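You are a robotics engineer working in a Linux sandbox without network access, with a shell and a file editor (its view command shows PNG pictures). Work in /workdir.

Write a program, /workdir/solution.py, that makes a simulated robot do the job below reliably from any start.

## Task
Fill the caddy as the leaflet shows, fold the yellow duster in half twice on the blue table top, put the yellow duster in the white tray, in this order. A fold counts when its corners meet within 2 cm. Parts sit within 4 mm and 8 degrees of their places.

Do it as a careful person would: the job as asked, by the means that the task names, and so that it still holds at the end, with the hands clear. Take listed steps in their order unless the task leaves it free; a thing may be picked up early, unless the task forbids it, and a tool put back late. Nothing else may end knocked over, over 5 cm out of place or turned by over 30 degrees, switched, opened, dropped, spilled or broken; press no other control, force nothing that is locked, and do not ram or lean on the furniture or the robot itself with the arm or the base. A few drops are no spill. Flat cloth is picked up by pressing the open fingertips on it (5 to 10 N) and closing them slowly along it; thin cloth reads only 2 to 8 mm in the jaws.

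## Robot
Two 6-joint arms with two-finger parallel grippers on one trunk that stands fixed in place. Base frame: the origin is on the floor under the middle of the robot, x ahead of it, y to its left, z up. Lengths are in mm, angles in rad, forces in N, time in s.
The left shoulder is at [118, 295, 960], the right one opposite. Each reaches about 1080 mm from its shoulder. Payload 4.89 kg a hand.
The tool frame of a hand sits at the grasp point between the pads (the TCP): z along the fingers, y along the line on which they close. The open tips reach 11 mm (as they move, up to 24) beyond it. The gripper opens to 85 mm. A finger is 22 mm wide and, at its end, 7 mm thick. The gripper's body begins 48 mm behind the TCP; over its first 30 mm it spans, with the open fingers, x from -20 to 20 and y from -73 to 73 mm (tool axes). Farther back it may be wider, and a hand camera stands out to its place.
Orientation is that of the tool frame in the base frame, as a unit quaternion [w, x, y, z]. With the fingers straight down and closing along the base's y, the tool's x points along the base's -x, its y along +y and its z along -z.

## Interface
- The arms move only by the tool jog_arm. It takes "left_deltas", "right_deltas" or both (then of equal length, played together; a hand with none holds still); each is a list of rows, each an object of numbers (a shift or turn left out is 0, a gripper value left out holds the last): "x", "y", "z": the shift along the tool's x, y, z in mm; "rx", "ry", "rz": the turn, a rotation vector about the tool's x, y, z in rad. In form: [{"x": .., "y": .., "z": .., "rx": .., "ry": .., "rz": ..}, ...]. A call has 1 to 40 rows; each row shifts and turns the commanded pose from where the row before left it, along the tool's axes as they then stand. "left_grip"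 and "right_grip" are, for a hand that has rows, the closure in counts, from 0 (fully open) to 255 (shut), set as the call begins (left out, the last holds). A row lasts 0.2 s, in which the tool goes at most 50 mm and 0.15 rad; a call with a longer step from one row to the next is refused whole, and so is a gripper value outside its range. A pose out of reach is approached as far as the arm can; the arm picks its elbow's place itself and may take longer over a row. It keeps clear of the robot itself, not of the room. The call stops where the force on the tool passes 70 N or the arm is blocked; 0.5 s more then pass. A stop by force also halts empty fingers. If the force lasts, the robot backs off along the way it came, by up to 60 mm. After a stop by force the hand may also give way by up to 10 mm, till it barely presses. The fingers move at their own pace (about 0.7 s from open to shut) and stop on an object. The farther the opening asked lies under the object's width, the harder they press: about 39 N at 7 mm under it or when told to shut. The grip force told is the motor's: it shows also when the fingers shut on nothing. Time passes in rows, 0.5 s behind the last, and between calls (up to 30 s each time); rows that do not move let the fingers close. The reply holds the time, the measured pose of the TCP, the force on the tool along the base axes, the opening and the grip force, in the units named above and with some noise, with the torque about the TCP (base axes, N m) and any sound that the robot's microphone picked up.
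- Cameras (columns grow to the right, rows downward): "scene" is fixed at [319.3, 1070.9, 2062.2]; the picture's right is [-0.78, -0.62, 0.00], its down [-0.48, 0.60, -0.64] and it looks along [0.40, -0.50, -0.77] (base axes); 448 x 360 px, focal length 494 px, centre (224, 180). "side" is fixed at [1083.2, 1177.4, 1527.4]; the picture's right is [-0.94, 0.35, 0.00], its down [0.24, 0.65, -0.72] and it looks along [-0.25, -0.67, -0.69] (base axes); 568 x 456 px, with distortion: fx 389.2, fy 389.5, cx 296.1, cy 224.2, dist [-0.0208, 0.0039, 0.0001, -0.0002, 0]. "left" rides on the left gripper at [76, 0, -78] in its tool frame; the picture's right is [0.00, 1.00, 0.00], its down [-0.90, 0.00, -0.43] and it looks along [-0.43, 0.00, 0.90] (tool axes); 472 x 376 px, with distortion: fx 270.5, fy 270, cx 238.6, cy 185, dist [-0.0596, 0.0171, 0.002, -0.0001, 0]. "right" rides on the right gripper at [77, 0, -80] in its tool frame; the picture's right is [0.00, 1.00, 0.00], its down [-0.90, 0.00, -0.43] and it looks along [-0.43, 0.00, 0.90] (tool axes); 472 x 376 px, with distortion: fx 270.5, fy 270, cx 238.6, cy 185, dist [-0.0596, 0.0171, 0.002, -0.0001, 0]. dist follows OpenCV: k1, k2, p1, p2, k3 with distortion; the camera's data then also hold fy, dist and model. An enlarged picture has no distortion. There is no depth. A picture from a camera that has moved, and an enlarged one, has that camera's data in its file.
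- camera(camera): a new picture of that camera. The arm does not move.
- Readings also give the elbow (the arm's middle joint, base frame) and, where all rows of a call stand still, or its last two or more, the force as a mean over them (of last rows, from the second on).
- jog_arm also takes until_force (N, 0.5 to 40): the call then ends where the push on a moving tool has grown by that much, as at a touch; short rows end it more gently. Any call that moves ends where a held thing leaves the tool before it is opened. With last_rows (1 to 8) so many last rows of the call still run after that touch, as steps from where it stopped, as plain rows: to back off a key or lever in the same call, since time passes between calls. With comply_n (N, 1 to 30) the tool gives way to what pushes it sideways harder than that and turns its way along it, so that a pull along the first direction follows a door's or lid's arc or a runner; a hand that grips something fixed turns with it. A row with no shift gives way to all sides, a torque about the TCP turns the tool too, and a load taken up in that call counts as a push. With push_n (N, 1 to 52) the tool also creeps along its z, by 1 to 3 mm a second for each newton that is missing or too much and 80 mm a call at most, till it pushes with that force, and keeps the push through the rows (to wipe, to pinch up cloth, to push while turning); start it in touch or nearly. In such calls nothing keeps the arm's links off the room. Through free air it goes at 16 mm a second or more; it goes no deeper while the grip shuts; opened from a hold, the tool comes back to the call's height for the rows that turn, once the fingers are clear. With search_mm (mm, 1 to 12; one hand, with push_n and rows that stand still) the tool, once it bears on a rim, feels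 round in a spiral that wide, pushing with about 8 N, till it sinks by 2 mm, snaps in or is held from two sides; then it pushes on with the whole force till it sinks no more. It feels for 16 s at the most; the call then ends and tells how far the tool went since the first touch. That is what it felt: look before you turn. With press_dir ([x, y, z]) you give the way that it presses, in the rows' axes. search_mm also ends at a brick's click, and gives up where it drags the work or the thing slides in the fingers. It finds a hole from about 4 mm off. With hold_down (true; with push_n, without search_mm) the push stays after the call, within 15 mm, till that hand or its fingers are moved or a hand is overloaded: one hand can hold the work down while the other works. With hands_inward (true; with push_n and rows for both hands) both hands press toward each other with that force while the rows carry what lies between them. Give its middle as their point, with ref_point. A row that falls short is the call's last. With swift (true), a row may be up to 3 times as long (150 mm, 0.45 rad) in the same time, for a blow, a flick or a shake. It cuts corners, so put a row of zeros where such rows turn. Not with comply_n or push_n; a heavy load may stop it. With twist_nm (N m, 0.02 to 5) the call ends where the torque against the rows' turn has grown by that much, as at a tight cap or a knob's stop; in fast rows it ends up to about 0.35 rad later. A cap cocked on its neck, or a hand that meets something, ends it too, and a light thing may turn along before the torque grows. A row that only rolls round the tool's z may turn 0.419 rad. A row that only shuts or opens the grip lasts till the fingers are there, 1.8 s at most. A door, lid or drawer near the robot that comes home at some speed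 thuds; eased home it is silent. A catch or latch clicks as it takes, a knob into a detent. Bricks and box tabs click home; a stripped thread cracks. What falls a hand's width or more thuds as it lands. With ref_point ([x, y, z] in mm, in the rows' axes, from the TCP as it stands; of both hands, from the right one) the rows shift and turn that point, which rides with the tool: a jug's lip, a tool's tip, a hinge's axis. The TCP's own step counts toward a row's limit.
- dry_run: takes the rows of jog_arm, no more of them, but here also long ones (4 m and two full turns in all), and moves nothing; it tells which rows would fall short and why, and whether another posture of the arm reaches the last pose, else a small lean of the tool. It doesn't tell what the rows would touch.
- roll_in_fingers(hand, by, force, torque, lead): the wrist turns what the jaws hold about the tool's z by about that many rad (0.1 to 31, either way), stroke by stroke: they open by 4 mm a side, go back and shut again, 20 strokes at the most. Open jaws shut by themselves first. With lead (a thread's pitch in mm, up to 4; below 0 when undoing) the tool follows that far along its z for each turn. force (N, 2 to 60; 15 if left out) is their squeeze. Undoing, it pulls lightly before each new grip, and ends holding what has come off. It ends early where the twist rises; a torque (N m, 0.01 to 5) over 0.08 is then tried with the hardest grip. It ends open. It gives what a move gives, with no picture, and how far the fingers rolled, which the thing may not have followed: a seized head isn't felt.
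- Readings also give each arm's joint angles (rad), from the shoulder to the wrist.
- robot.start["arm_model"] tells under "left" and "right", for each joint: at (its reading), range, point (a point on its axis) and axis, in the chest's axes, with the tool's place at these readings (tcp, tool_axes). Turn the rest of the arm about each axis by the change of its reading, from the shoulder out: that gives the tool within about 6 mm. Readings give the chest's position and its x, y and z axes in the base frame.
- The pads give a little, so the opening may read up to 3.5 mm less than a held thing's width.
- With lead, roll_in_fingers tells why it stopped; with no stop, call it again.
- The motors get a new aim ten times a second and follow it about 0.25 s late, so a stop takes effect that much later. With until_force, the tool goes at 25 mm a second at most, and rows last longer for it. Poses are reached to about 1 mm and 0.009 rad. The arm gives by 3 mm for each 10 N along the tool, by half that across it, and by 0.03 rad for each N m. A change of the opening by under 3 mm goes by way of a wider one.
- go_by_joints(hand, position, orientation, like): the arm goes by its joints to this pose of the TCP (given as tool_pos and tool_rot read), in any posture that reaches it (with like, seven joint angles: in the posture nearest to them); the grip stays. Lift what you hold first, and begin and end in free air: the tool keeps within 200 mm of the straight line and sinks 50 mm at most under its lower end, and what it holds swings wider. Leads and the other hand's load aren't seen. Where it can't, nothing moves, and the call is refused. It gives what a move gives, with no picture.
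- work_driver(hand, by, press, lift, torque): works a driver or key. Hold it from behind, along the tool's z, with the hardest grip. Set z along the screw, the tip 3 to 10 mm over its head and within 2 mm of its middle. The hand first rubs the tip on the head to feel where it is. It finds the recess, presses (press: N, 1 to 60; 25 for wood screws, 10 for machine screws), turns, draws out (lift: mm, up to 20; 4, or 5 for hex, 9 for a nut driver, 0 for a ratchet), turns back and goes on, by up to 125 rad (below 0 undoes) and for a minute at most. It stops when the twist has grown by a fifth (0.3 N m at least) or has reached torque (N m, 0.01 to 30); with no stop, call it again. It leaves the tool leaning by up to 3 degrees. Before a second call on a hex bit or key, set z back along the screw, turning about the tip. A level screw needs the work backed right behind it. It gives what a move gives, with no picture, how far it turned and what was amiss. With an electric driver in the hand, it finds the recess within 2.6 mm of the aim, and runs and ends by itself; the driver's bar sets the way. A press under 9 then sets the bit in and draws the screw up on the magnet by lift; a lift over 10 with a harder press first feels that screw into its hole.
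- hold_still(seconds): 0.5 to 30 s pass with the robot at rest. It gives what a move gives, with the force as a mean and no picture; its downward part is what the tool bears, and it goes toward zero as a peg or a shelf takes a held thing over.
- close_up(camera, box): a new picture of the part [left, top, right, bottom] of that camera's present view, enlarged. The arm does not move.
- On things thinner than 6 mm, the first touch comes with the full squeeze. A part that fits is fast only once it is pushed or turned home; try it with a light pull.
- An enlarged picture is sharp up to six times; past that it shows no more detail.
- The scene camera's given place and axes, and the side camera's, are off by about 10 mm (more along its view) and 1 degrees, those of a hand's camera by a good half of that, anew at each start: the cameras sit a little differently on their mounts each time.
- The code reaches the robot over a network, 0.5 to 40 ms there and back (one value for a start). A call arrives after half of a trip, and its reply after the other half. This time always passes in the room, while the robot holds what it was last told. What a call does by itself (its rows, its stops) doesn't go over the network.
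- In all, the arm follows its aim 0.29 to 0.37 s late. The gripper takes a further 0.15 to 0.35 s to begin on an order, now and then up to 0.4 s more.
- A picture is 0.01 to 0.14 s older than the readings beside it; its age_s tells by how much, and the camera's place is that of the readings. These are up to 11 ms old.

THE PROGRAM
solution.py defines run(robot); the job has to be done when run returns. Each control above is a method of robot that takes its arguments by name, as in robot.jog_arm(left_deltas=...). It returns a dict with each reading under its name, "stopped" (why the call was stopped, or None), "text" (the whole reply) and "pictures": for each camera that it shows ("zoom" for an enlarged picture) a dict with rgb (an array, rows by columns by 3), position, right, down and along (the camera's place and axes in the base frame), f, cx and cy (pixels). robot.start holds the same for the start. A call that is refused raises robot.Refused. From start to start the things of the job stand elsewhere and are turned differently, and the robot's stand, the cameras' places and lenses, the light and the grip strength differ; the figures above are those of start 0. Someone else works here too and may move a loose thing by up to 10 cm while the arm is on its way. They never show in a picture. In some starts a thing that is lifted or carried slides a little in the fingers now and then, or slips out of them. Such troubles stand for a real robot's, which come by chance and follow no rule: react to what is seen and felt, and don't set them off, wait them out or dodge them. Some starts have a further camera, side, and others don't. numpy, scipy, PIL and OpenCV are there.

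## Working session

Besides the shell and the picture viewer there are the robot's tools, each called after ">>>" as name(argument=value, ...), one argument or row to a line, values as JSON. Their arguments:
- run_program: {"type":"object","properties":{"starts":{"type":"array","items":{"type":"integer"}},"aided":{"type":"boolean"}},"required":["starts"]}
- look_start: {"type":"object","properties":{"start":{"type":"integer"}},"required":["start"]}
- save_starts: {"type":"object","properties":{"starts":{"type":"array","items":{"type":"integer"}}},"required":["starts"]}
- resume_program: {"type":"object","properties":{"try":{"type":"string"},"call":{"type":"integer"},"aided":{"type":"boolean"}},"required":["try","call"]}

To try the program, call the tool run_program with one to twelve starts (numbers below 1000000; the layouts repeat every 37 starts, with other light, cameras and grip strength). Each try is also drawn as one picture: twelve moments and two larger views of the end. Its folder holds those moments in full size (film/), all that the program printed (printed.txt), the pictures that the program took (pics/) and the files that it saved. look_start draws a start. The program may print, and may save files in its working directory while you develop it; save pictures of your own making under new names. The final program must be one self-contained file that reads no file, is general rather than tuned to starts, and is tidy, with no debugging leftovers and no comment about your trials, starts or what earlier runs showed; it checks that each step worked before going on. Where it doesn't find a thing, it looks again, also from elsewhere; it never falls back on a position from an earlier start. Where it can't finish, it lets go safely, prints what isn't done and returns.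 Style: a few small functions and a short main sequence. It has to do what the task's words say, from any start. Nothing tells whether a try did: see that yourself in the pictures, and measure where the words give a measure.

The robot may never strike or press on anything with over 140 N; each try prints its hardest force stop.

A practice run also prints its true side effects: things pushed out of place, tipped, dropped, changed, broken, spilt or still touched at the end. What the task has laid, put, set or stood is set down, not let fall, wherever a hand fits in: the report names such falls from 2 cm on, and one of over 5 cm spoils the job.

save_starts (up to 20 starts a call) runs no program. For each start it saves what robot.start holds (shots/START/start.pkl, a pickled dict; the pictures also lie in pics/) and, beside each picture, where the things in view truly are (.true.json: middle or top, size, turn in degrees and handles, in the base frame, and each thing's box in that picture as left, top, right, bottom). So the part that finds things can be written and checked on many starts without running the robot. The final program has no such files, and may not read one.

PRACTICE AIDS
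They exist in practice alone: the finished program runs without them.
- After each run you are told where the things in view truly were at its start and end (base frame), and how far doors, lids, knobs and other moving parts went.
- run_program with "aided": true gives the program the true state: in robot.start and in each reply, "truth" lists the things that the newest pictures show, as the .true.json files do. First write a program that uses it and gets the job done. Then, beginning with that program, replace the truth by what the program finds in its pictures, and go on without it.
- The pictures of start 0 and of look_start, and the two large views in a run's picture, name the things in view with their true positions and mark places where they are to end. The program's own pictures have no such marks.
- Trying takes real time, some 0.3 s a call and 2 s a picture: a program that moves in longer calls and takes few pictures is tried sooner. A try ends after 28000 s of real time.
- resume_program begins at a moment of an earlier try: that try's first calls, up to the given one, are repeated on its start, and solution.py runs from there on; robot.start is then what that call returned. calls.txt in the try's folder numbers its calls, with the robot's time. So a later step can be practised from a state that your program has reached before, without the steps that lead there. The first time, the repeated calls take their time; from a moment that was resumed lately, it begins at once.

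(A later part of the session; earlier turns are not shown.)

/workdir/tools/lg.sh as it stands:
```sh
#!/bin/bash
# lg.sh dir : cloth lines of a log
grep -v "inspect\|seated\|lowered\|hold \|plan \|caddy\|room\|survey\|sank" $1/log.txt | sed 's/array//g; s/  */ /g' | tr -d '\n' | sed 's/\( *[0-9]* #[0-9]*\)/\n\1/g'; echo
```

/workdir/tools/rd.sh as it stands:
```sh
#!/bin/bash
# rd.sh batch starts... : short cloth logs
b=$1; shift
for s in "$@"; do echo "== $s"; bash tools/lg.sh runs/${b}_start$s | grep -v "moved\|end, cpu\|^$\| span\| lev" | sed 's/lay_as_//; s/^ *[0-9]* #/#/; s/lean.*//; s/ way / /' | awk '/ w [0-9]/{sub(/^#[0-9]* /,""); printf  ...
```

```bash
cd /workdir; bash tools/rd.sh 050 17 6 28 4 18 12 | grep -v -e pat_corners -e "slide [lr]" -e "dry run" | cut -c1-190
```

```text
== 17
#55 variant 3 gently True tilt -0.75
#62 SEE 0.24 [167. 216.] [129 143 195 244] cuts [24 2 1 54] rag 53 [-114,-29,1 -69,-96,23 -238,-57,1 -225,35,1]
#63 triangle rl [-78,-93 -226,19] [19,-175 -267,111]  w 2.0/38 2.0/37
#83 SEE 0.42 [218. 402.] [402 218 402 218] cuts [ 8 13 139 135] rag 138 TRI [-173,-111,1 46,-161,20 -267,-150,2 -251,92,1]
#84 fetch r [-256,-141] [33,-189]  w 1.6/37
#90 stop: stopped in row 29 (right hand): the held thing left the tool; the commanded pose is now the measured one
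#90 !! a move stopped in row 29 (right hand): the held thing left the tool; the commanded pose is now the measured one
#106 !! the duster was not found
#122 !! the duster was not found
#138 !! the duster was not found
== 6
#47 variant 0 gently False tilt -0.75
#54 SEE 0.24 [167. 215.] [129 142 195 244] cuts [24 1 1 54] rag 54 [-116,-29,1 -71,-96,23 -240,-58,1 -226,34,1]
#55 triangle rl [-78,-93 -226,20] [19,-179 -267,107]  w 1.8/25 2.0/24
#76 SEE 0.48 [234. 425.] [234 425 234 425] cuts [152 7 7 140] rag 152 TRI [-259,-191,1 40,-173,21 -286,-180,1 -241,97,1]
#77 sheet rl [-243,-189 -270,83] [-130,-187 -130,116]  w 3.4/25 2.6/24
#106 SEE 0.40 [283. 304.] [304 283 304 283] cuts [ 7 6 206 10] rag 205 TRI [8,-164,8 -257,-123,1 -11,-151,5 30,135,1]
#107 sheet rl [28,-150 -236,-118] [-130,-187 -130,116]  w 1.8/24 3.1/25
#137 SEE 0.57 [266. 334.] [240 243 225 318] cuts [ 3 16 3 28] rag 27 TRI [-210,-21,1 30,100,18 12,-143,1 -301,-95,23]
#138 fetch r [-294,-95] [33,-193]  w 1.5/24
#155 SEE 0.33 [160. 350.] [160 350 160 350] cuts [13 94 57 51] rag 94 [27,-86,4 -210,-28,15 -109,-51,3 56,-213,1]
#156 triangle rl [44,-221 -164,8] [19,-179 -267,107]  w 1.8/25 2.0/24
#176 SEE 0.60 [316. 330.] [330 316 330 316] cuts [ 20 175 48 7] rag 174 TRI [-289,-243,5 -328,75,3 -291,-34,1 9,-138,9] [315 321 115 317]
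#177 fetch r [-281,-232] [33,-193]  w 1.5/16
#194 SEE 0.42 [152. 452.] [152 452 152 452] cuts [53 52 93 26] rag 92 [32,-195,22 -82,-57,1 -309,79,12 -53,-49,1]
#195 triangle rl [26,-201 -308,71] [19,-179 -267,107]  w 1.8/24 1.8/24
#215 SEE 0.51 [239. 436.] [239 436 239 436] cuts [147 6 3 142] rag 146 TRI [33,-171,23 -277,-180,13 -263,139,10 -257,-163,9]
#216 sheet rl [-280,-136 -255,122] [-130,-166 -130,94]  w 5.2/3 2.2/25
#252 !! the duster was not found
#268 !! the duster was not found
#284 !! the duster was not found
#300 !! the duster was not found
== 28
#55 variant 2 gently False tilt -0.45
#62 SEE 0.24 [167. 216.] [129 143 195 245] cuts [25 2 0 54] rag 53 [-114,-30,1 -70,-96,23 -239,-58,1 -225,35,1]
#63 triangle rl [-77,-93 -226,20] [19,-175 -267,111]  w 1.6/39 2.0/37
#83 SEE 0.48 [303. 326.] [303 326 303 326] cuts [ 8 215 12 9] rag 214 TRI [-272,-188,1 37,-165,24 -281,-170,3 -248,113,1]
#84 sheet rl [32,-163 -241,-184] [-70,-162 -70,98]  w 2.6/38 2.7/15
#114 SEE 0.47 [253. 407.] [ 85 252 395 252] cuts [11 0 1 3] rag 32 TRI [69,122,13 17,-183,5 65,143,1 -251,119,18]
#115 sheet rl [35,140 -240,114] [-70,-162 -70,98]  w 2.2/39 2.4/38
#146 SEE 0.96 [332. 335.] [332 324 309 331] cuts [ 9 7 8 23] rag 23 [-274,161,1 -328,-131,-24 -41,-204,1 55,106,1] [333 299 297 325]
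#147 sheet rl [30,103 -244,150] [-70,-173 -70,109]  w 2.4/39 2.0/38
#177 SEE 1.01 [333. 336.] [332 330 329 330] cuts [ 4 10 4 2] rag 9 F0 [41,140,3 -292,139,1 -291,-188,1 39,-189,1] [330 332 327 330]
#204 SEE 1.02 [335. 335.] [333 332 329 332] cuts [ 7 11 4 2] rag 10 F0 [43,140,2 -291,140,1 -292,-189,1 42,-184,1] [324 334 329 334]
#205 fold rl [18,-25 -268,-24] [-125,-178 -125,114]  w 2.4/14 2.1/39
#227 SEE 0.51 [167. 336.] [335 163 334 162] cuts [1 0 4 3] rag 3 F1 [-277,-196,1 -263,138,1 -265,139,2 -272,-196,3] GAPS 2 5
#228 fold rl [-132,-34 -248,-29] [-125,-92 -125,28]  w 3.2/38 3.6/39
#248 SEE 0.28 [178. 198.] [167 183 212 165] cuts [ 1 0 52 4] rag 52 [-277,48,3 -276,49,1 -221,87,6 -277,43,5] SPREAD 71
#249 fetch r [-256,75] [33,-189] 
#258 !! the fingers took [0.0] mm of the duster
#268 SEE 0.29 [181. 201.] [169 184 214 168] cuts [ 0 0 52 4] rag 52 [-277,48,3 -276,49,1 -221,87,6 -277,43,5] SPREAD 71
== 4
#43 stop: stopped in row 3 (right hand): the held thing left the tool; the commanded pose is now the measured one
#62 variant 5 gently True tilt -0.45
#69 SEE 0.24 [167. 216.] [129 144 195 244] cuts [24 2 0 57] rag 56 [-115,-29,1 -71,-96,23 -236,-55,1 -228,35,1]
#70 triangle rl [-78,-93 -227,20] [19,-175 -267,111]  w 1.9/24 2.1/23
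#90 SEE 0.47 [224. 431.] [224 431 224 431] cuts [159 10 8 141] rag 158 TRI [-263,-188,1 34,-185,17 -272,-177,4 -246,104,1]
#91 sheet rl [-248,-185 -272,90] [-85,-184 -85,120]  w 3.3/4 3.1/23
#120 SEE 0.68 [295. 316.] [280 274 213 315] cuts [2 2 1 3] rag 34 [2,-155,9 -298,-107,1 -224,7,1 26,141,12] [297 304 135 284]
#121 sheet rl [-6,-138 -272,-98] [-85,-173 -85,109]  w 2.9/23 2.5/23
#150 SEE 0.93 [327. 330.] [297 327 322 323] cuts [5 9 7 5] rag 8 [36,-172,1 23,124,15 -292,119,1 -287,-205,1] [325 297 316 324]
#151 sheet rl [11,108 -269,109] [-85,-173 -85,109]  w 2.6/23 2.5/23
#181 SEE 1.00 [332. 334.] [330 332 330 328] cuts [13 13 6 1] rag 12 F0 [-299,-207,1 31,-188,12 24,131,1 -305,118,1] [325 331 320 330]
#208 SEE 1.01 [334. 335.] [328 331 334 327] cuts [ 4 11 6 2] rag 11 F0 [-299,-210,1 36,-196,5 26,129,1 -306,120,1] [330 335 325 332]
#209 fold rl [6,-36 -277,-43] [-125,-177 -125,113]  w 2.7/24 2.3/23
#230 SEE 0.51 [166. 338.] [335 162 336 163] cuts [0 1 2 4] rag 4 F1 [-275,137,1 -273,-198,9 -274,-201,5 -273,133,1] GAPS 5 5
#231 fold rl [-136,-33 -253,-32] [-125,-92 -125,28]  w 2.9/23 4.2/6
#252 SEE 0.26 [169. 181.] [165 165 183 167] cuts [8 0 9 5] rag 8 [-269,52,2 -284,26,12 -278,32,8 -277,48,2] SPREAD 31
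#255 tray [-115,-432,22] corners in it [[-410, -298], [-381, -304], [-389, -300], [-405, -305]]
#256 put_in_tray r [-128,-32] [-133,-485]  w 2.9/23
#265 pinched [-259,50,1 -263,24,13 -266,30,10 -265,46,2] SPREAD 28 tips [-128,-32,12] w2.9 long [-5 1 3 1]
#267 at rim [27,-284,2 6,-270,11 12,-270,7 25,-276,3] SPREAD 27 tips [-85,-341,76] w2.9 long [-6 1 3 1]
#269 over [-2,-374,6 -22,-366,17 -18,-366,14 -4,-369,6] SPREAD 24 tips [-122,-453,50] w2.9 long [-2 0 1 2]
#271 laid [-7,-385,6 -30,-380,17 -24,-378,15 -10,-381,6] SPREAD 25 tips [-133,-485,16] w2.9 long [ 0 -3 1 3]
#281 SEE 0.26 [169. 180.] [166 183 162 164] cuts [3 5 8 8] rag 8 [-7,-385,6 -29,-380,17 -24,-377,14 -10,-381,6] SPREAD 25
#284 tray [-116,-431,22] corners in it [[-79, 88], [-76, 66], [-81, 70], [-82, 84]]
== 18
#47 variant 1 gently True tilt -0.75
#54 SEE 0.24 [167. 216.] [130 143 193 244] cuts [25 1 0 51] rag 51 [-115,-29,1 -70,-96,23 -238,-58,1 -226,34,1]
#55 triangle rl [-78,-93 -226,20] [19,-175 -267,111]  w 1.9/20 2.1/19
#75 SEE 0.48 [226. 432.] [226 432 226 432] cuts [159 10 8 142] rag 159 TRI [-263,-189,1 37,-187,13 -273,-177,3 -242,99,1]
#76 sheet rl [-249,-187 -271,89] [-85,-183 -85,120]  w 2.7/21 2.5/20
#105 SEE 0.46 [240. 408.] [240 408 240 408] cuts [134 13 4 150] rag 149 TRI [5,-158,11 -273,-99,4 55,-149,1 28,140,15]
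#106 sheet rl [-9,-154 -254,-96] [-85,-162 -85,98]  w 2.8/21 3.2/20
#136 SEE 0.83 [280. 337.] [274 323 268 329] cuts [2 2 2 0] rag 7 [83,-156,1 31,89,24 -279,35,18 -248,-183,1] [331 251 314 221]
#137 sheet rl [16,86 -258,45] [-85,-173 -85,109]  w 3.2/20 3.0/21
#167 SEE 0.86 [305. 334.] [340 297 293 293] cuts [7 4 3 3] rag 6 [-255,-214,1 18,-218,22 21,97,24 -263,73,1] [287 274 315 286]
#168 sheet rl [-238,-195 -242,52] [-85,-173 -85,109]  w 2.8/3 3.0/4
#197 SEE 1.01 [333. 335.] [334 329 326 332] cuts [ 4 24 1 4] rag 24 [21,-197,16 -303,-170,1 -278,154,8 22,110,28] [308 325 325 304]
#198 sheet rl [-286,-151 -266,129] [-85,-173 -85,109]  w 9.3/21 2.9/21
#227 SEE 1.00 [332. 333.] [331 326 327 327] cuts [2 2 8 2] rag 8 F0 [-299,-181,1 25,-182,17 39,140,9 -291,141,2] [322 324 323 330]
#254 SEE 1.01 [332. 335.] [329 327 331 330] cuts [1 2 5 2] rag 5 F0 [-304,-182,1 27,-185,14 42,140,4 -291,145,2] [328 331 326 333]
#255 fold rl [10,-26 -272,-16] [-125,-176 -125,112]  w 3.3/8 2.6/5
#276 SEE 0.51 [168. 337.] [332 165 337 163] cuts [10 1 6 4] rag 9 F1 [-278,128,2 -260,-200,17 -266,-210,1 -274,126,1] GAPS 4 19
== 12
#51 stop: stopped in row 17 (right hand): the held thing left the tool; the commanded pose is now the measured one
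#54 variant 4 gently False tilt -0.75
#61 SEE 0.24 [167. 216.] [130 142 193 244] cuts [25 1 1 52] rag 51 [-115,-29,1 -71,-96,23 -239,-58,1 -226,34,1]
#62 triangle rl [-78,-93 -225,19] [19,-171 -267,115]  w 2.1/22 2.7/17
#82 SEE 0.48 [230. 419.] [419 230 419 230] cuts [ 11 7 146 142] rag 145 TRI [-245,-184,1 36,-139,22 -262,-164,8 -257,123,14]
#83 sheet rl [-259,-135 -249,112] [-85,-158 -85,102]  w 3.4/22 3.0/22
#113 SEE 0.79 [287. 337.] [278 343 269 290] cuts [17 2 8 2] rag 16 [-252,-150,1 28,-135,29 -262,-124,6 -250,111,23] [261 281 290 236]
#114 sheet rl [-9,95 -304,62] [-85,-169 -85,113]  w 2.9/22 2.5/22
#144 SEE 0.82 [286. 333.] [317 290 337 263] cuts [25 6 4 5] rag 25 [-15,139,3 -258,145,1 -267,-186,5 -65,-168,9] [311 243 331 202]
#145 sheet rl [-253,-168 -244,123] [-85,-169 -85,113]  w 2.4/23 2.5/23
#174 SEE 0.94 [334. 336.] [335 346 329 274] cuts [ 5 13 3 8] rag 12 [-301,146,1 32,136,14 -35,-191,14 -297,-178,1] [324 333 333 262]
#175 sheet rl [-285,-160 -285,122] [-85,-169 -85,113]  w 2.4/22 2.8/4
#204 SEE 0.92 [333. 333.] [319 338 337 286] cuts [17 8 3 6] rag 18 [28,129,15 -298,135,1 -296,-198,6 -40,-187,13] [324 326 333 256]
#205 sheet rl [-283,-181 -284,110] [-85,-169 -85,113]  w 2.4/23 2.5/23
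#234 SEE 0.94 [333. 334.] [335 344 331 275] cuts [ 4 12 2 6] rag 11 [-301,143,1 29,135,14 -35,-193,16 -299,-186,4] [329 331 334 265]
#235 sheet rl [-287,-167 -287,118] [-85,-169 -85,113]  w 2.5/18 2.6/22
#264 SEE 0.96 [332. 336.] [319 342 338 302] cuts [28 12 2 6] rag 27 [25,135,15 -303,137,1 -301,-200,3 -35,-185,10] [326 328 337 266]
```

```bash
cd /workdir; cat src/85_hands.py src/88_outline.py
```

```text
# ---------------------------------------------------------------- hands on cloth
# A step of a hand is x, y, z of its fingertips, the bearing along which it closes, and how far its palm tips that way.
# A way is a list of steps for one or two hands, of which the first is on the cloth.

LEANS = np.radians(np.arange(-60, 61, 7.5))
BALL_RADII = np.r_[50, 55, 50, 50, np.full(14, 55), 105, 85]


def wrapped(angle):
    return (angle + np.pi) % (2 * np.pi) - np.pi


def steps_at(points, bearings, tilts=0):
    return np.c_[points, bearings + np.zeros(len(points)), tilts + np.zeros(len(points))]


def grips(room, points, directions):
    """Steps with the fingertips on whatever lies under the points, closing along these directions."""
    return steps_at(np.c_[points[:, :2], room.ground(points) * room.on(points, "table")], bearing(directions))


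def pair(middle, angle, span):
    """The places of two hands that stand this far apart along a line."""
    return middle + np.outer((span / 2, -span / 2), heading(np.float64(angle)))


def hand_options(arm, sky, step, flip, pinching):
    """The best poses of the hand for a step, and their costs. To pinch, it may only lean along the fingertips."""
    lean, tilt = (grid(LEANS[3:-3], [step[4]]) if pinching else grid(LEANS, [step[4], *LEANS])).T[..., None]
    out, ridge = heading(step[3]), heading(step[3] + np.pi / 2)
    fingers = np.sin(lean) * ridge - np.cos(lean) * (np.sin(tilt) * out + np.cos(tilt) * Z)
    lift = 11 * np.abs(np.sin(lean)) + np.maximum(sky.base + 3 + 16 * np.abs(np.sin(tilt)) - step[2], 0) * (not pinching)
    poses = frame(step[:3] + lift * Z, flip * ridge, fingers) @ pose(-finger_tip(0) * Z)
    costs = (lean ** 2 + (tilt - step[4]) ** 2)[:, 0]
    best = np.flatnonzero(arm.reaches(poses) & (fingers[:, 2] < -0.4))
    best = best[np.argsort(costs[best])][:80]
    best = best[sky.hand_gap(arm, poses[best], 40 if pinching else 15, 3) > -12]
    return poses[best], costs[best]


def arm_balls(arm, poses):
    """Centres of balls that fill the hand, the wrist, the forearm and the upper arm."""
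    links = arm.links(poses)
    aside = -135 * arm.side * arm.wrist(at(poses), axis(poses, 2))[0]
    upper = np.stack([links[:, -1] + aside, (links[:, -1] + arm.shoulder) / 2 + aside], axis=1)
    return np.concatenate([carry(poses, [(0, 0, -45), (0, 0, -105), (55, 0, -100), (0, 0, -170)]), links, upper], axis=1)


def stance(arms, sky, steps, flips, pinching):
    """Poses for a step of one or both hands that lean little and keep the arms apart; None if there are none."""
    options = [hand_options(arm, sky, step, flip, pinching) for arm, step, flip in zip(arms, steps, flips)]
    if not all(len(costs) for _, costs in options):
        return None
    if len(arms) == 1:
        return [options[0][0][0]]
    (first, first_costs), (second, second_costs) = options
    distances = norm(arm_balls(arms[0], first)[:, None, :, None] - arm_balls(arms[1], second)[:, None])
    gaps = np.min(distances - BALL_RADII - BALL_RADII[:, None], axis=(2, 3))
    costs = first_costs[:, None] + second_costs + (np.maximum(55 - gaps, 0) / 45) ** 2
    i, j = np.unravel_index(costs.argmin(), costs.shape)
    return [first[i], second[j]] if gaps[i, j] > 20 else None


def hand_paths(arms, sky, way):
    """Each hand's poses along the way; None if one of its steps cannot be taken."""
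    way, poses = np.array(way), {}
    upright = frame(way[..., :3], heading(way[..., 3] + np.pi / 2), -Z)
    rolls = [np.unwrap(arm.roll(upright[:, k])) for k, arm in enumerate(arms)]
    flips = [np.sign(np.cos((roll.max() + roll.min()) / 2)) for roll in rolls]
    for k in np.roll(range(len(way)), 1):
        poses[k] = stance(arms, sky, way[k], flips, k == 0)
        if poses[k] is None:
            return None
    return dict(zip(arms, np.swapaxes([poses[k] for k in range(len(way))], 0, 1)))


def strain(arm, points):
    """Grows with the lean that the hand needs to get to the points; infinite where it plainly cannot."""
    distance = norm((points - arm.shoulder)[..., :2])
    return np.where(distance < 1070, (np.maximum(distance - 880, 0) / 100) ** 2, np.inf)


def effort(arms, way):
    """How far the hands must stretch on this way, and how much the arms cross."""
    points = np.array(way)[..., :3]
    crossing = unit(points[:, 0] - points[:, -1]) @ unit(arms[-1].shoulder - arms[0].shoulder)
    return sum(strain(arm, points[:, k]).max() for k, arm in enumerate(arms)) + 8 * max(crossing.max() - 0.2, 0)


def approach(arm, T):
    return [arm.within_reach(shifted(T, 170 * Z)), shifted(T, HOVER * Z)]


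def easiest(sky, choices):
    """Of choices of a cost, arms and a way: the hands' paths for the best way that they can go, and that way."""
    costs = np.array([cost + effort(arms, way) for cost, arms, way in choices])
    for k in np.argsort(costs)[:min(60, np.isfinite(costs).sum())]:
        _, arms, way = choices[k]
        paths = hand_paths(arms, sky, way)
        if paths and can_move({arm: [*approach(arm, path[0]), *path] for arm, path in paths.items()}):
            return paths, np.array(way)
    raise OutOfReach("the hands cannot get to the duster")


def follow(paths, first, last=None, **options):
    return move({arm: path[first:last] for arm, path in paths.items()}, **options)


def still(arms, count=1):
    return {arm: [np.zeros(6)] * count for arm in arms}


def rise(arms, by, **options):
    move({arm: [shifted(arm.pose, by * Z)] for arm in arms}, speed=60, **options)


def touch_down(paths, opening, evenly=False):
    """Put the fingertips on the cloth where their paths begin; if asked, tip each hand till both of them bear alike."""
    move({arm: [*approach(arm, path[0]), shifted(path[0], 28 * Z)] for arm, path in paths.items()}, speed=220, opening=opening)
    move({arm: [shifted(path[0], 28 * Z)] for arm, path in paths.items()})
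    unloaded = {arm: arm.torque for arm in paths}
    for arm, path in paths.items():
        arm.go(shifted(path[0], -12 * Z), speed=25, until_force=4)
    rows = still(paths, 4)
    for _ in range(3 * evenly):
        jog(rows, push_n=8)
        ridges = {arm: np.cross(axis(arm.pose, 1), Z) for arm in paths}
        torques = {arm: (arm.torque - unloaded[arm]) @ ridge for arm, ridge in ridges.items()}
        if max(map(abs, torques.values())) < 0.08:
            break
        for arm in paths:
            rows[arm] = [np.r_[0, 0, 0, 0.04 * torques[arm] * ridges[arm] @ arm.pose[:3, :3]], *rows[arm][1:]]


def pinch(paths, opening, thickness, evenly=False, gently=False):
    """Press the open fingertips on the cloth, push it to under the next step, close them along it, and check on a
    short lift how much they hold. A gentle pinch only gathers a ridge under pressure, and shuts on it without."""
    touch_down(paths, opening, evenly)
    slack = {arm: (at(path[1]) - at(path[0])) * (1, 1, 0) for arm, path in paths.items()}
    if max(map(norm, slack.values())) > 8:
        jog({arm: [np.zeros(6)] * 3 + [np.r_[by @ arm.pose[:3, :3] / 3, 0, 0, 0]] * 3 for arm, by in slack.items()}, push_n=5)
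    jog(still(paths, 6), opening=20 * gently, push_n=7)
    if gently:
        rise(paths, 3.5)
        jog(still(paths), opening=0)
    rise(paths, 12, opening=0)
    held = [arm.opening for arm in paths]
    if not all(thickness[0] < width < thickness[1] for width in held):
        rise(paths, -6)
        let_loose(paths, opening)
        raise Trouble(f"the fingers took {held} mm of the duster")


def draw_out(paths, k):
    """Part the two hands as their step k says, but only till the cloth is taut; they then keep that span."""
    if follow(paths, k, k + 1, speed=20, until_force=2.5):
        first, second = paths
        short = norm(at(paths[first][k]) - at(paths[second][k])) - norm(at(first.pose) - at(second.pose))
        inward = (short / 2 + 12) * unit(at(paths[second]) - at(paths[first]))
        paths[first], paths[second] = shifted(paths[first], inward), shifted(paths[second], -inward)
    follow(paths, k, k + 1)
    if not all(map(holds_cloth, paths)):
        raise Trouble("the duster slipped out of the fingers")


def holds_cloth(arm):
    return 0.6 < arm.opening < 15 and arm.readings[arm.name + "_gripper_force"] > 2


def let_loose(arms, opening, backward=False):
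    """Open the hands and take them off the cloth: straight up or, from under a layer, first backward."""
    jog(still(arms), opening=opening)
    away = {arm: shifted(arm.pose, -45 * (axis(arm.pose, 2) if backward else -Z)) for arm in arms}
    move({arm: [arm.within_reach(T)] for arm, T in away.items()}, speed=60)
    lift_clear(arms)


def lift_clear(arms):
    move({arm: [arm.within_reach(shifted(arm.pose, 60 * Z + 15 * level(arm.shoulder - at(arm.pose))))] for arm in arms}, speed=150)


# ---------------------------------------------------------------- seeing the duster

FOLDED_SIZES = ((320, 320), (345, 345)), ((155, 322), (173, 344)), ((155, 155), (175, 175))


class Duster:
    """What the duster's outline tells: its sharp tips, the four-cornered shape nearest to it, and how it is folded."""

    def __init__(self, outline):
        self.outline, self.middle = outline, outline.mean(axis=0)
        self.share = cv2.contourArea(np.float32(outline[:, :2])) / DUSTER ** 2
        back, ahead = (np.array([unit(np.roll(outline, way * k, axis=0) - outline) for k in (6, 18)]) for way in (1, -1))
        angles = np.arctan2(np.cross(ahead, back)[..., 2], dot(ahead, back)) % (2 * np.pi)
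        blunt = (0.7, 0.3) @ angles
        tips = (blunt == ndimage.minimum_filter1d(blunt, 31, mode="wrap")) & (blunt < 2.6)
        self.tips, self.bluntness = outline[tips], np.maximum(blunt[tips] - 1.8, 0)
        self.outward = -unit(back[1] + ahead[1])[tips]
        self.corners = self.four_corners()
        self.sides = norm(np.roll(self.corners, -1, axis=0) - self.corners)
        rim = np.concatenate([spaced(a, b, 1.5) for a, b in zip(self.corners, np.roll(self.corners, -1, axis=0))])
        self.cuts = cKDTree(outline).query(self.corners)[0]
        self.ragged = max(cKDTree(rim).query(outline)[0].max(), self.cuts.max())

    def four_corners(self):
        """Where the lines meet that fit the middles of the outline's four sides."""
        middle, size, angle = cv2.minAreaRect(np.float32(self.outline[:, :2]))
        self.size = np.sort(size)
        T = pose(np.r_[middle, self.middle[2]], np.radians(angle) * Z)
        own, lines = local(T, self.outline) / np.r_[size, 2] * 2, []
        for normal in (-Y, X, Y, -X):
            side = self.outline[own @ normal > 1.3 * np.abs(own @ np.cross(Z, normal)), :2]
            dx, dy, x, y = cv2.fitLine(np.float32(side), cv2.DIST_L1, 0, 0.01, 0.01).ravel() if len(side) > 1 else np.zeros(4)
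            lines.append(np.cross((x, y, 1), (x + dx, y + dy, 1.0)))
        crossings = np.cross(np.roll(lines, 1, axis=0), lines)
        if np.abs(crossings[:, 2]).min() < 0.7:
            return box(T, np.divide(size, 2), 0)[[0, 4, 6, 2]]
        return crossings / crossings[:, 2:] * (1, 1, self.middle[2])

    def legs(self):
        """If the duster lies folded on its diagonal: each end of that fold, its width, and the corner to which its edge runs."""
        hull = self.outline[cv2.convexHull(np.float32(self.outline[:, :2]), returnPoints=False)[:, 0]]
        ends = max(permutations(hull, 2), key=lambda ends: norm(ends[0] - ends[1]))
        legs = []
        for end, other in permutations(ends) if norm(ends[0] - ends[1]) > 370 and 0.36 < self.share < 0.62 else ():
            rays = self.outline - end
            edge = unit(min(rays[np.abs(norm(rays) - DUSTER) < 40], key=lambda ray: unit(ray) @ (other - end)))
            length = (rays @ edge)[norm(np.cross(rays, edge)) < 5].max()
            if edge @ unit(other - end) < 0.87:
                near = rays[norm(rays) < 45]
                legs.append((end, norm(near[:, None] - near).max(), end + length * edge))
        return legs

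    def corner(self, way):
        """The corner that lies this way from the middle, and the direction in which it points."""
        k = np.argmax(self.corners @ way)
        return self.corners[k], level(self.corners[k] - self.corners[k - 2])

    def side(self, way):
        """The middle of the side that lies this way from the middle, and the direction in which it faces."""
        middles = (self.corners + np.roll(self.corners, 1, axis=0)) / 2
        k = np.argmax(middles @ way)
        return middles[k], level(middles[k] - middles[k - 2])

    def lies_folded(self, times):
        """Whether the outline is that of the duster folded in half so many times, with its corners together."""
        least, most = np.array(FOLDED_SIZES[times])
        return self.ragged < 13 and np.all(self.size < most) and np.all(np.sort(self.sides)[::2] > least)


def see_duster(arms, room, sky, near, height=2):
    """The duster as it shows from right above. Where it is not near the spot, the table is searched."""
    park(arms[1])
    chart = Chart(shifted(room.table, height * Z), TABLE_HALF + 10, 1)
    for spot in (near, *carry(room.table, grid([-100], [-350, 0, 350], [0]))):
        yellow, width = np.zeros(chart.shape), None
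        for _ in range(2):
            go_to_look(arms[0], room.table, spot - 45 * axis(room.table, 0), (15, 0, 470), sky=sky)
            view = snap(arms[0], spot if width else None, width)
            share, seen = chart.share([view], duster_pixels)
            yellow = np.where(seen > 0.9, share, yellow)
            patch = next(blobs(yellow > 0.5), None)
            if patch is None:
                break
            spot = chart.points[patch].mean(axis=0)
            width = 2 * norm(chart.points[patch] - spot).max() + 40
        else:
            cells = max(cv2.findContours(np.uint8(patch), cv2.RETR_EXTERNAL, cv2.CHAIN_APPROX_NONE)[0], key=len)[:, 0]
            return Duster(ndimage.gaussian_filter1d(chart.points[cells[:, 1], cells[:, 0]], 1, axis=0, mode="wrap"))
    raise Trouble("the duster was not found")
```

```bash
cd /workdir; for d in runs/050_*; do echo $d $(stat -c '%y' $d/pics/* | sort | sed -n '1p;$p' | cut -c12-19) $(stat -c '%y' $d/film.png | cut -c12-19) $(ls $d/pics/*.png | wc -l) $(tail -1 $d/log.txt); done; for d in runs/018_*; do echo $d $(stat -c '%y' $d/film.png | cut -c6-19) $(ls $d/pics/*.png | wc -l) $(tail -1 $d/log.txt); done; stat -c '%y %n' runs/017_*/film.png | sort | tail -1
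```

```text
runs/050_start10 00:00:00 00:00:00 00:00:00 34 548 #272 end, cpu 28.56
runs/050_start12 00:00:00 00:00:00 00:00:00 30 528 #264 end, cpu 27.37
runs/050_start15 00:00:00 00:00:00 00:00:00 42 557 #289 end, cpu 30.60
runs/050_start17 00:00:00 00:00:00 00:00:00 30 241 #138 end, cpu 17.90
runs/050_start18 00:00:00 00:00:00 00:00:00 32 562 #276 end, cpu 29.25
runs/050_start20 00:00:00 00:00:00 00:00:00 40 594 #307 end, cpu 31.20
runs/050_start22 00:00:00 00:00:00 00:00:00 32 555 #296 end, cpu 28.51
runs/050_start28 00:00:00 00:00:00 00:00:00 32 535 #268 end, cpu 27.27
runs/050_start34 00:00:00 00:00:00 00:00:00 42 569 #292 end, cpu 30.27
runs/050_start4 00:00:00 00:00:00 00:00:00 38 565 #284 end, cpu 28.57
runs/050_start6 00:00:00 00:00:00 00:00:00 46 572 #300 end, cpu 29.12
runs/050_start7 00:00:00 00:00:00 00:00:00 40 527 #267 end, cpu 28.74
runs/018_start114 01-01 00:00:00 80 496 #306 end, cpu 55.26
runs/018_start117 01-01 00:00:00 82 527 #327 end, cpu 63.10
runs/018_start120 01-01 00:00:00 72 477 #285 end, cpu 50.62
runs/018_start123 01-01 00:00:00 87 549 #348 end, cpu 63.51
runs/018_start128 01-01 00:00:00 72 512 #292 end, cpu 49.25
runs/018_start134 01-01 00:00:00 100 668 #410 end, cpu 69.38
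runs/018_start139 01-01 00:00:00 74 482 #303 end, cpu 53.62
runs/018_start146 01-01 00:00:00 85 476 #314 end, cpu 80.88
1970-01-01 00:00:00.000000000 +0000 runs/017_start83/film.png
```

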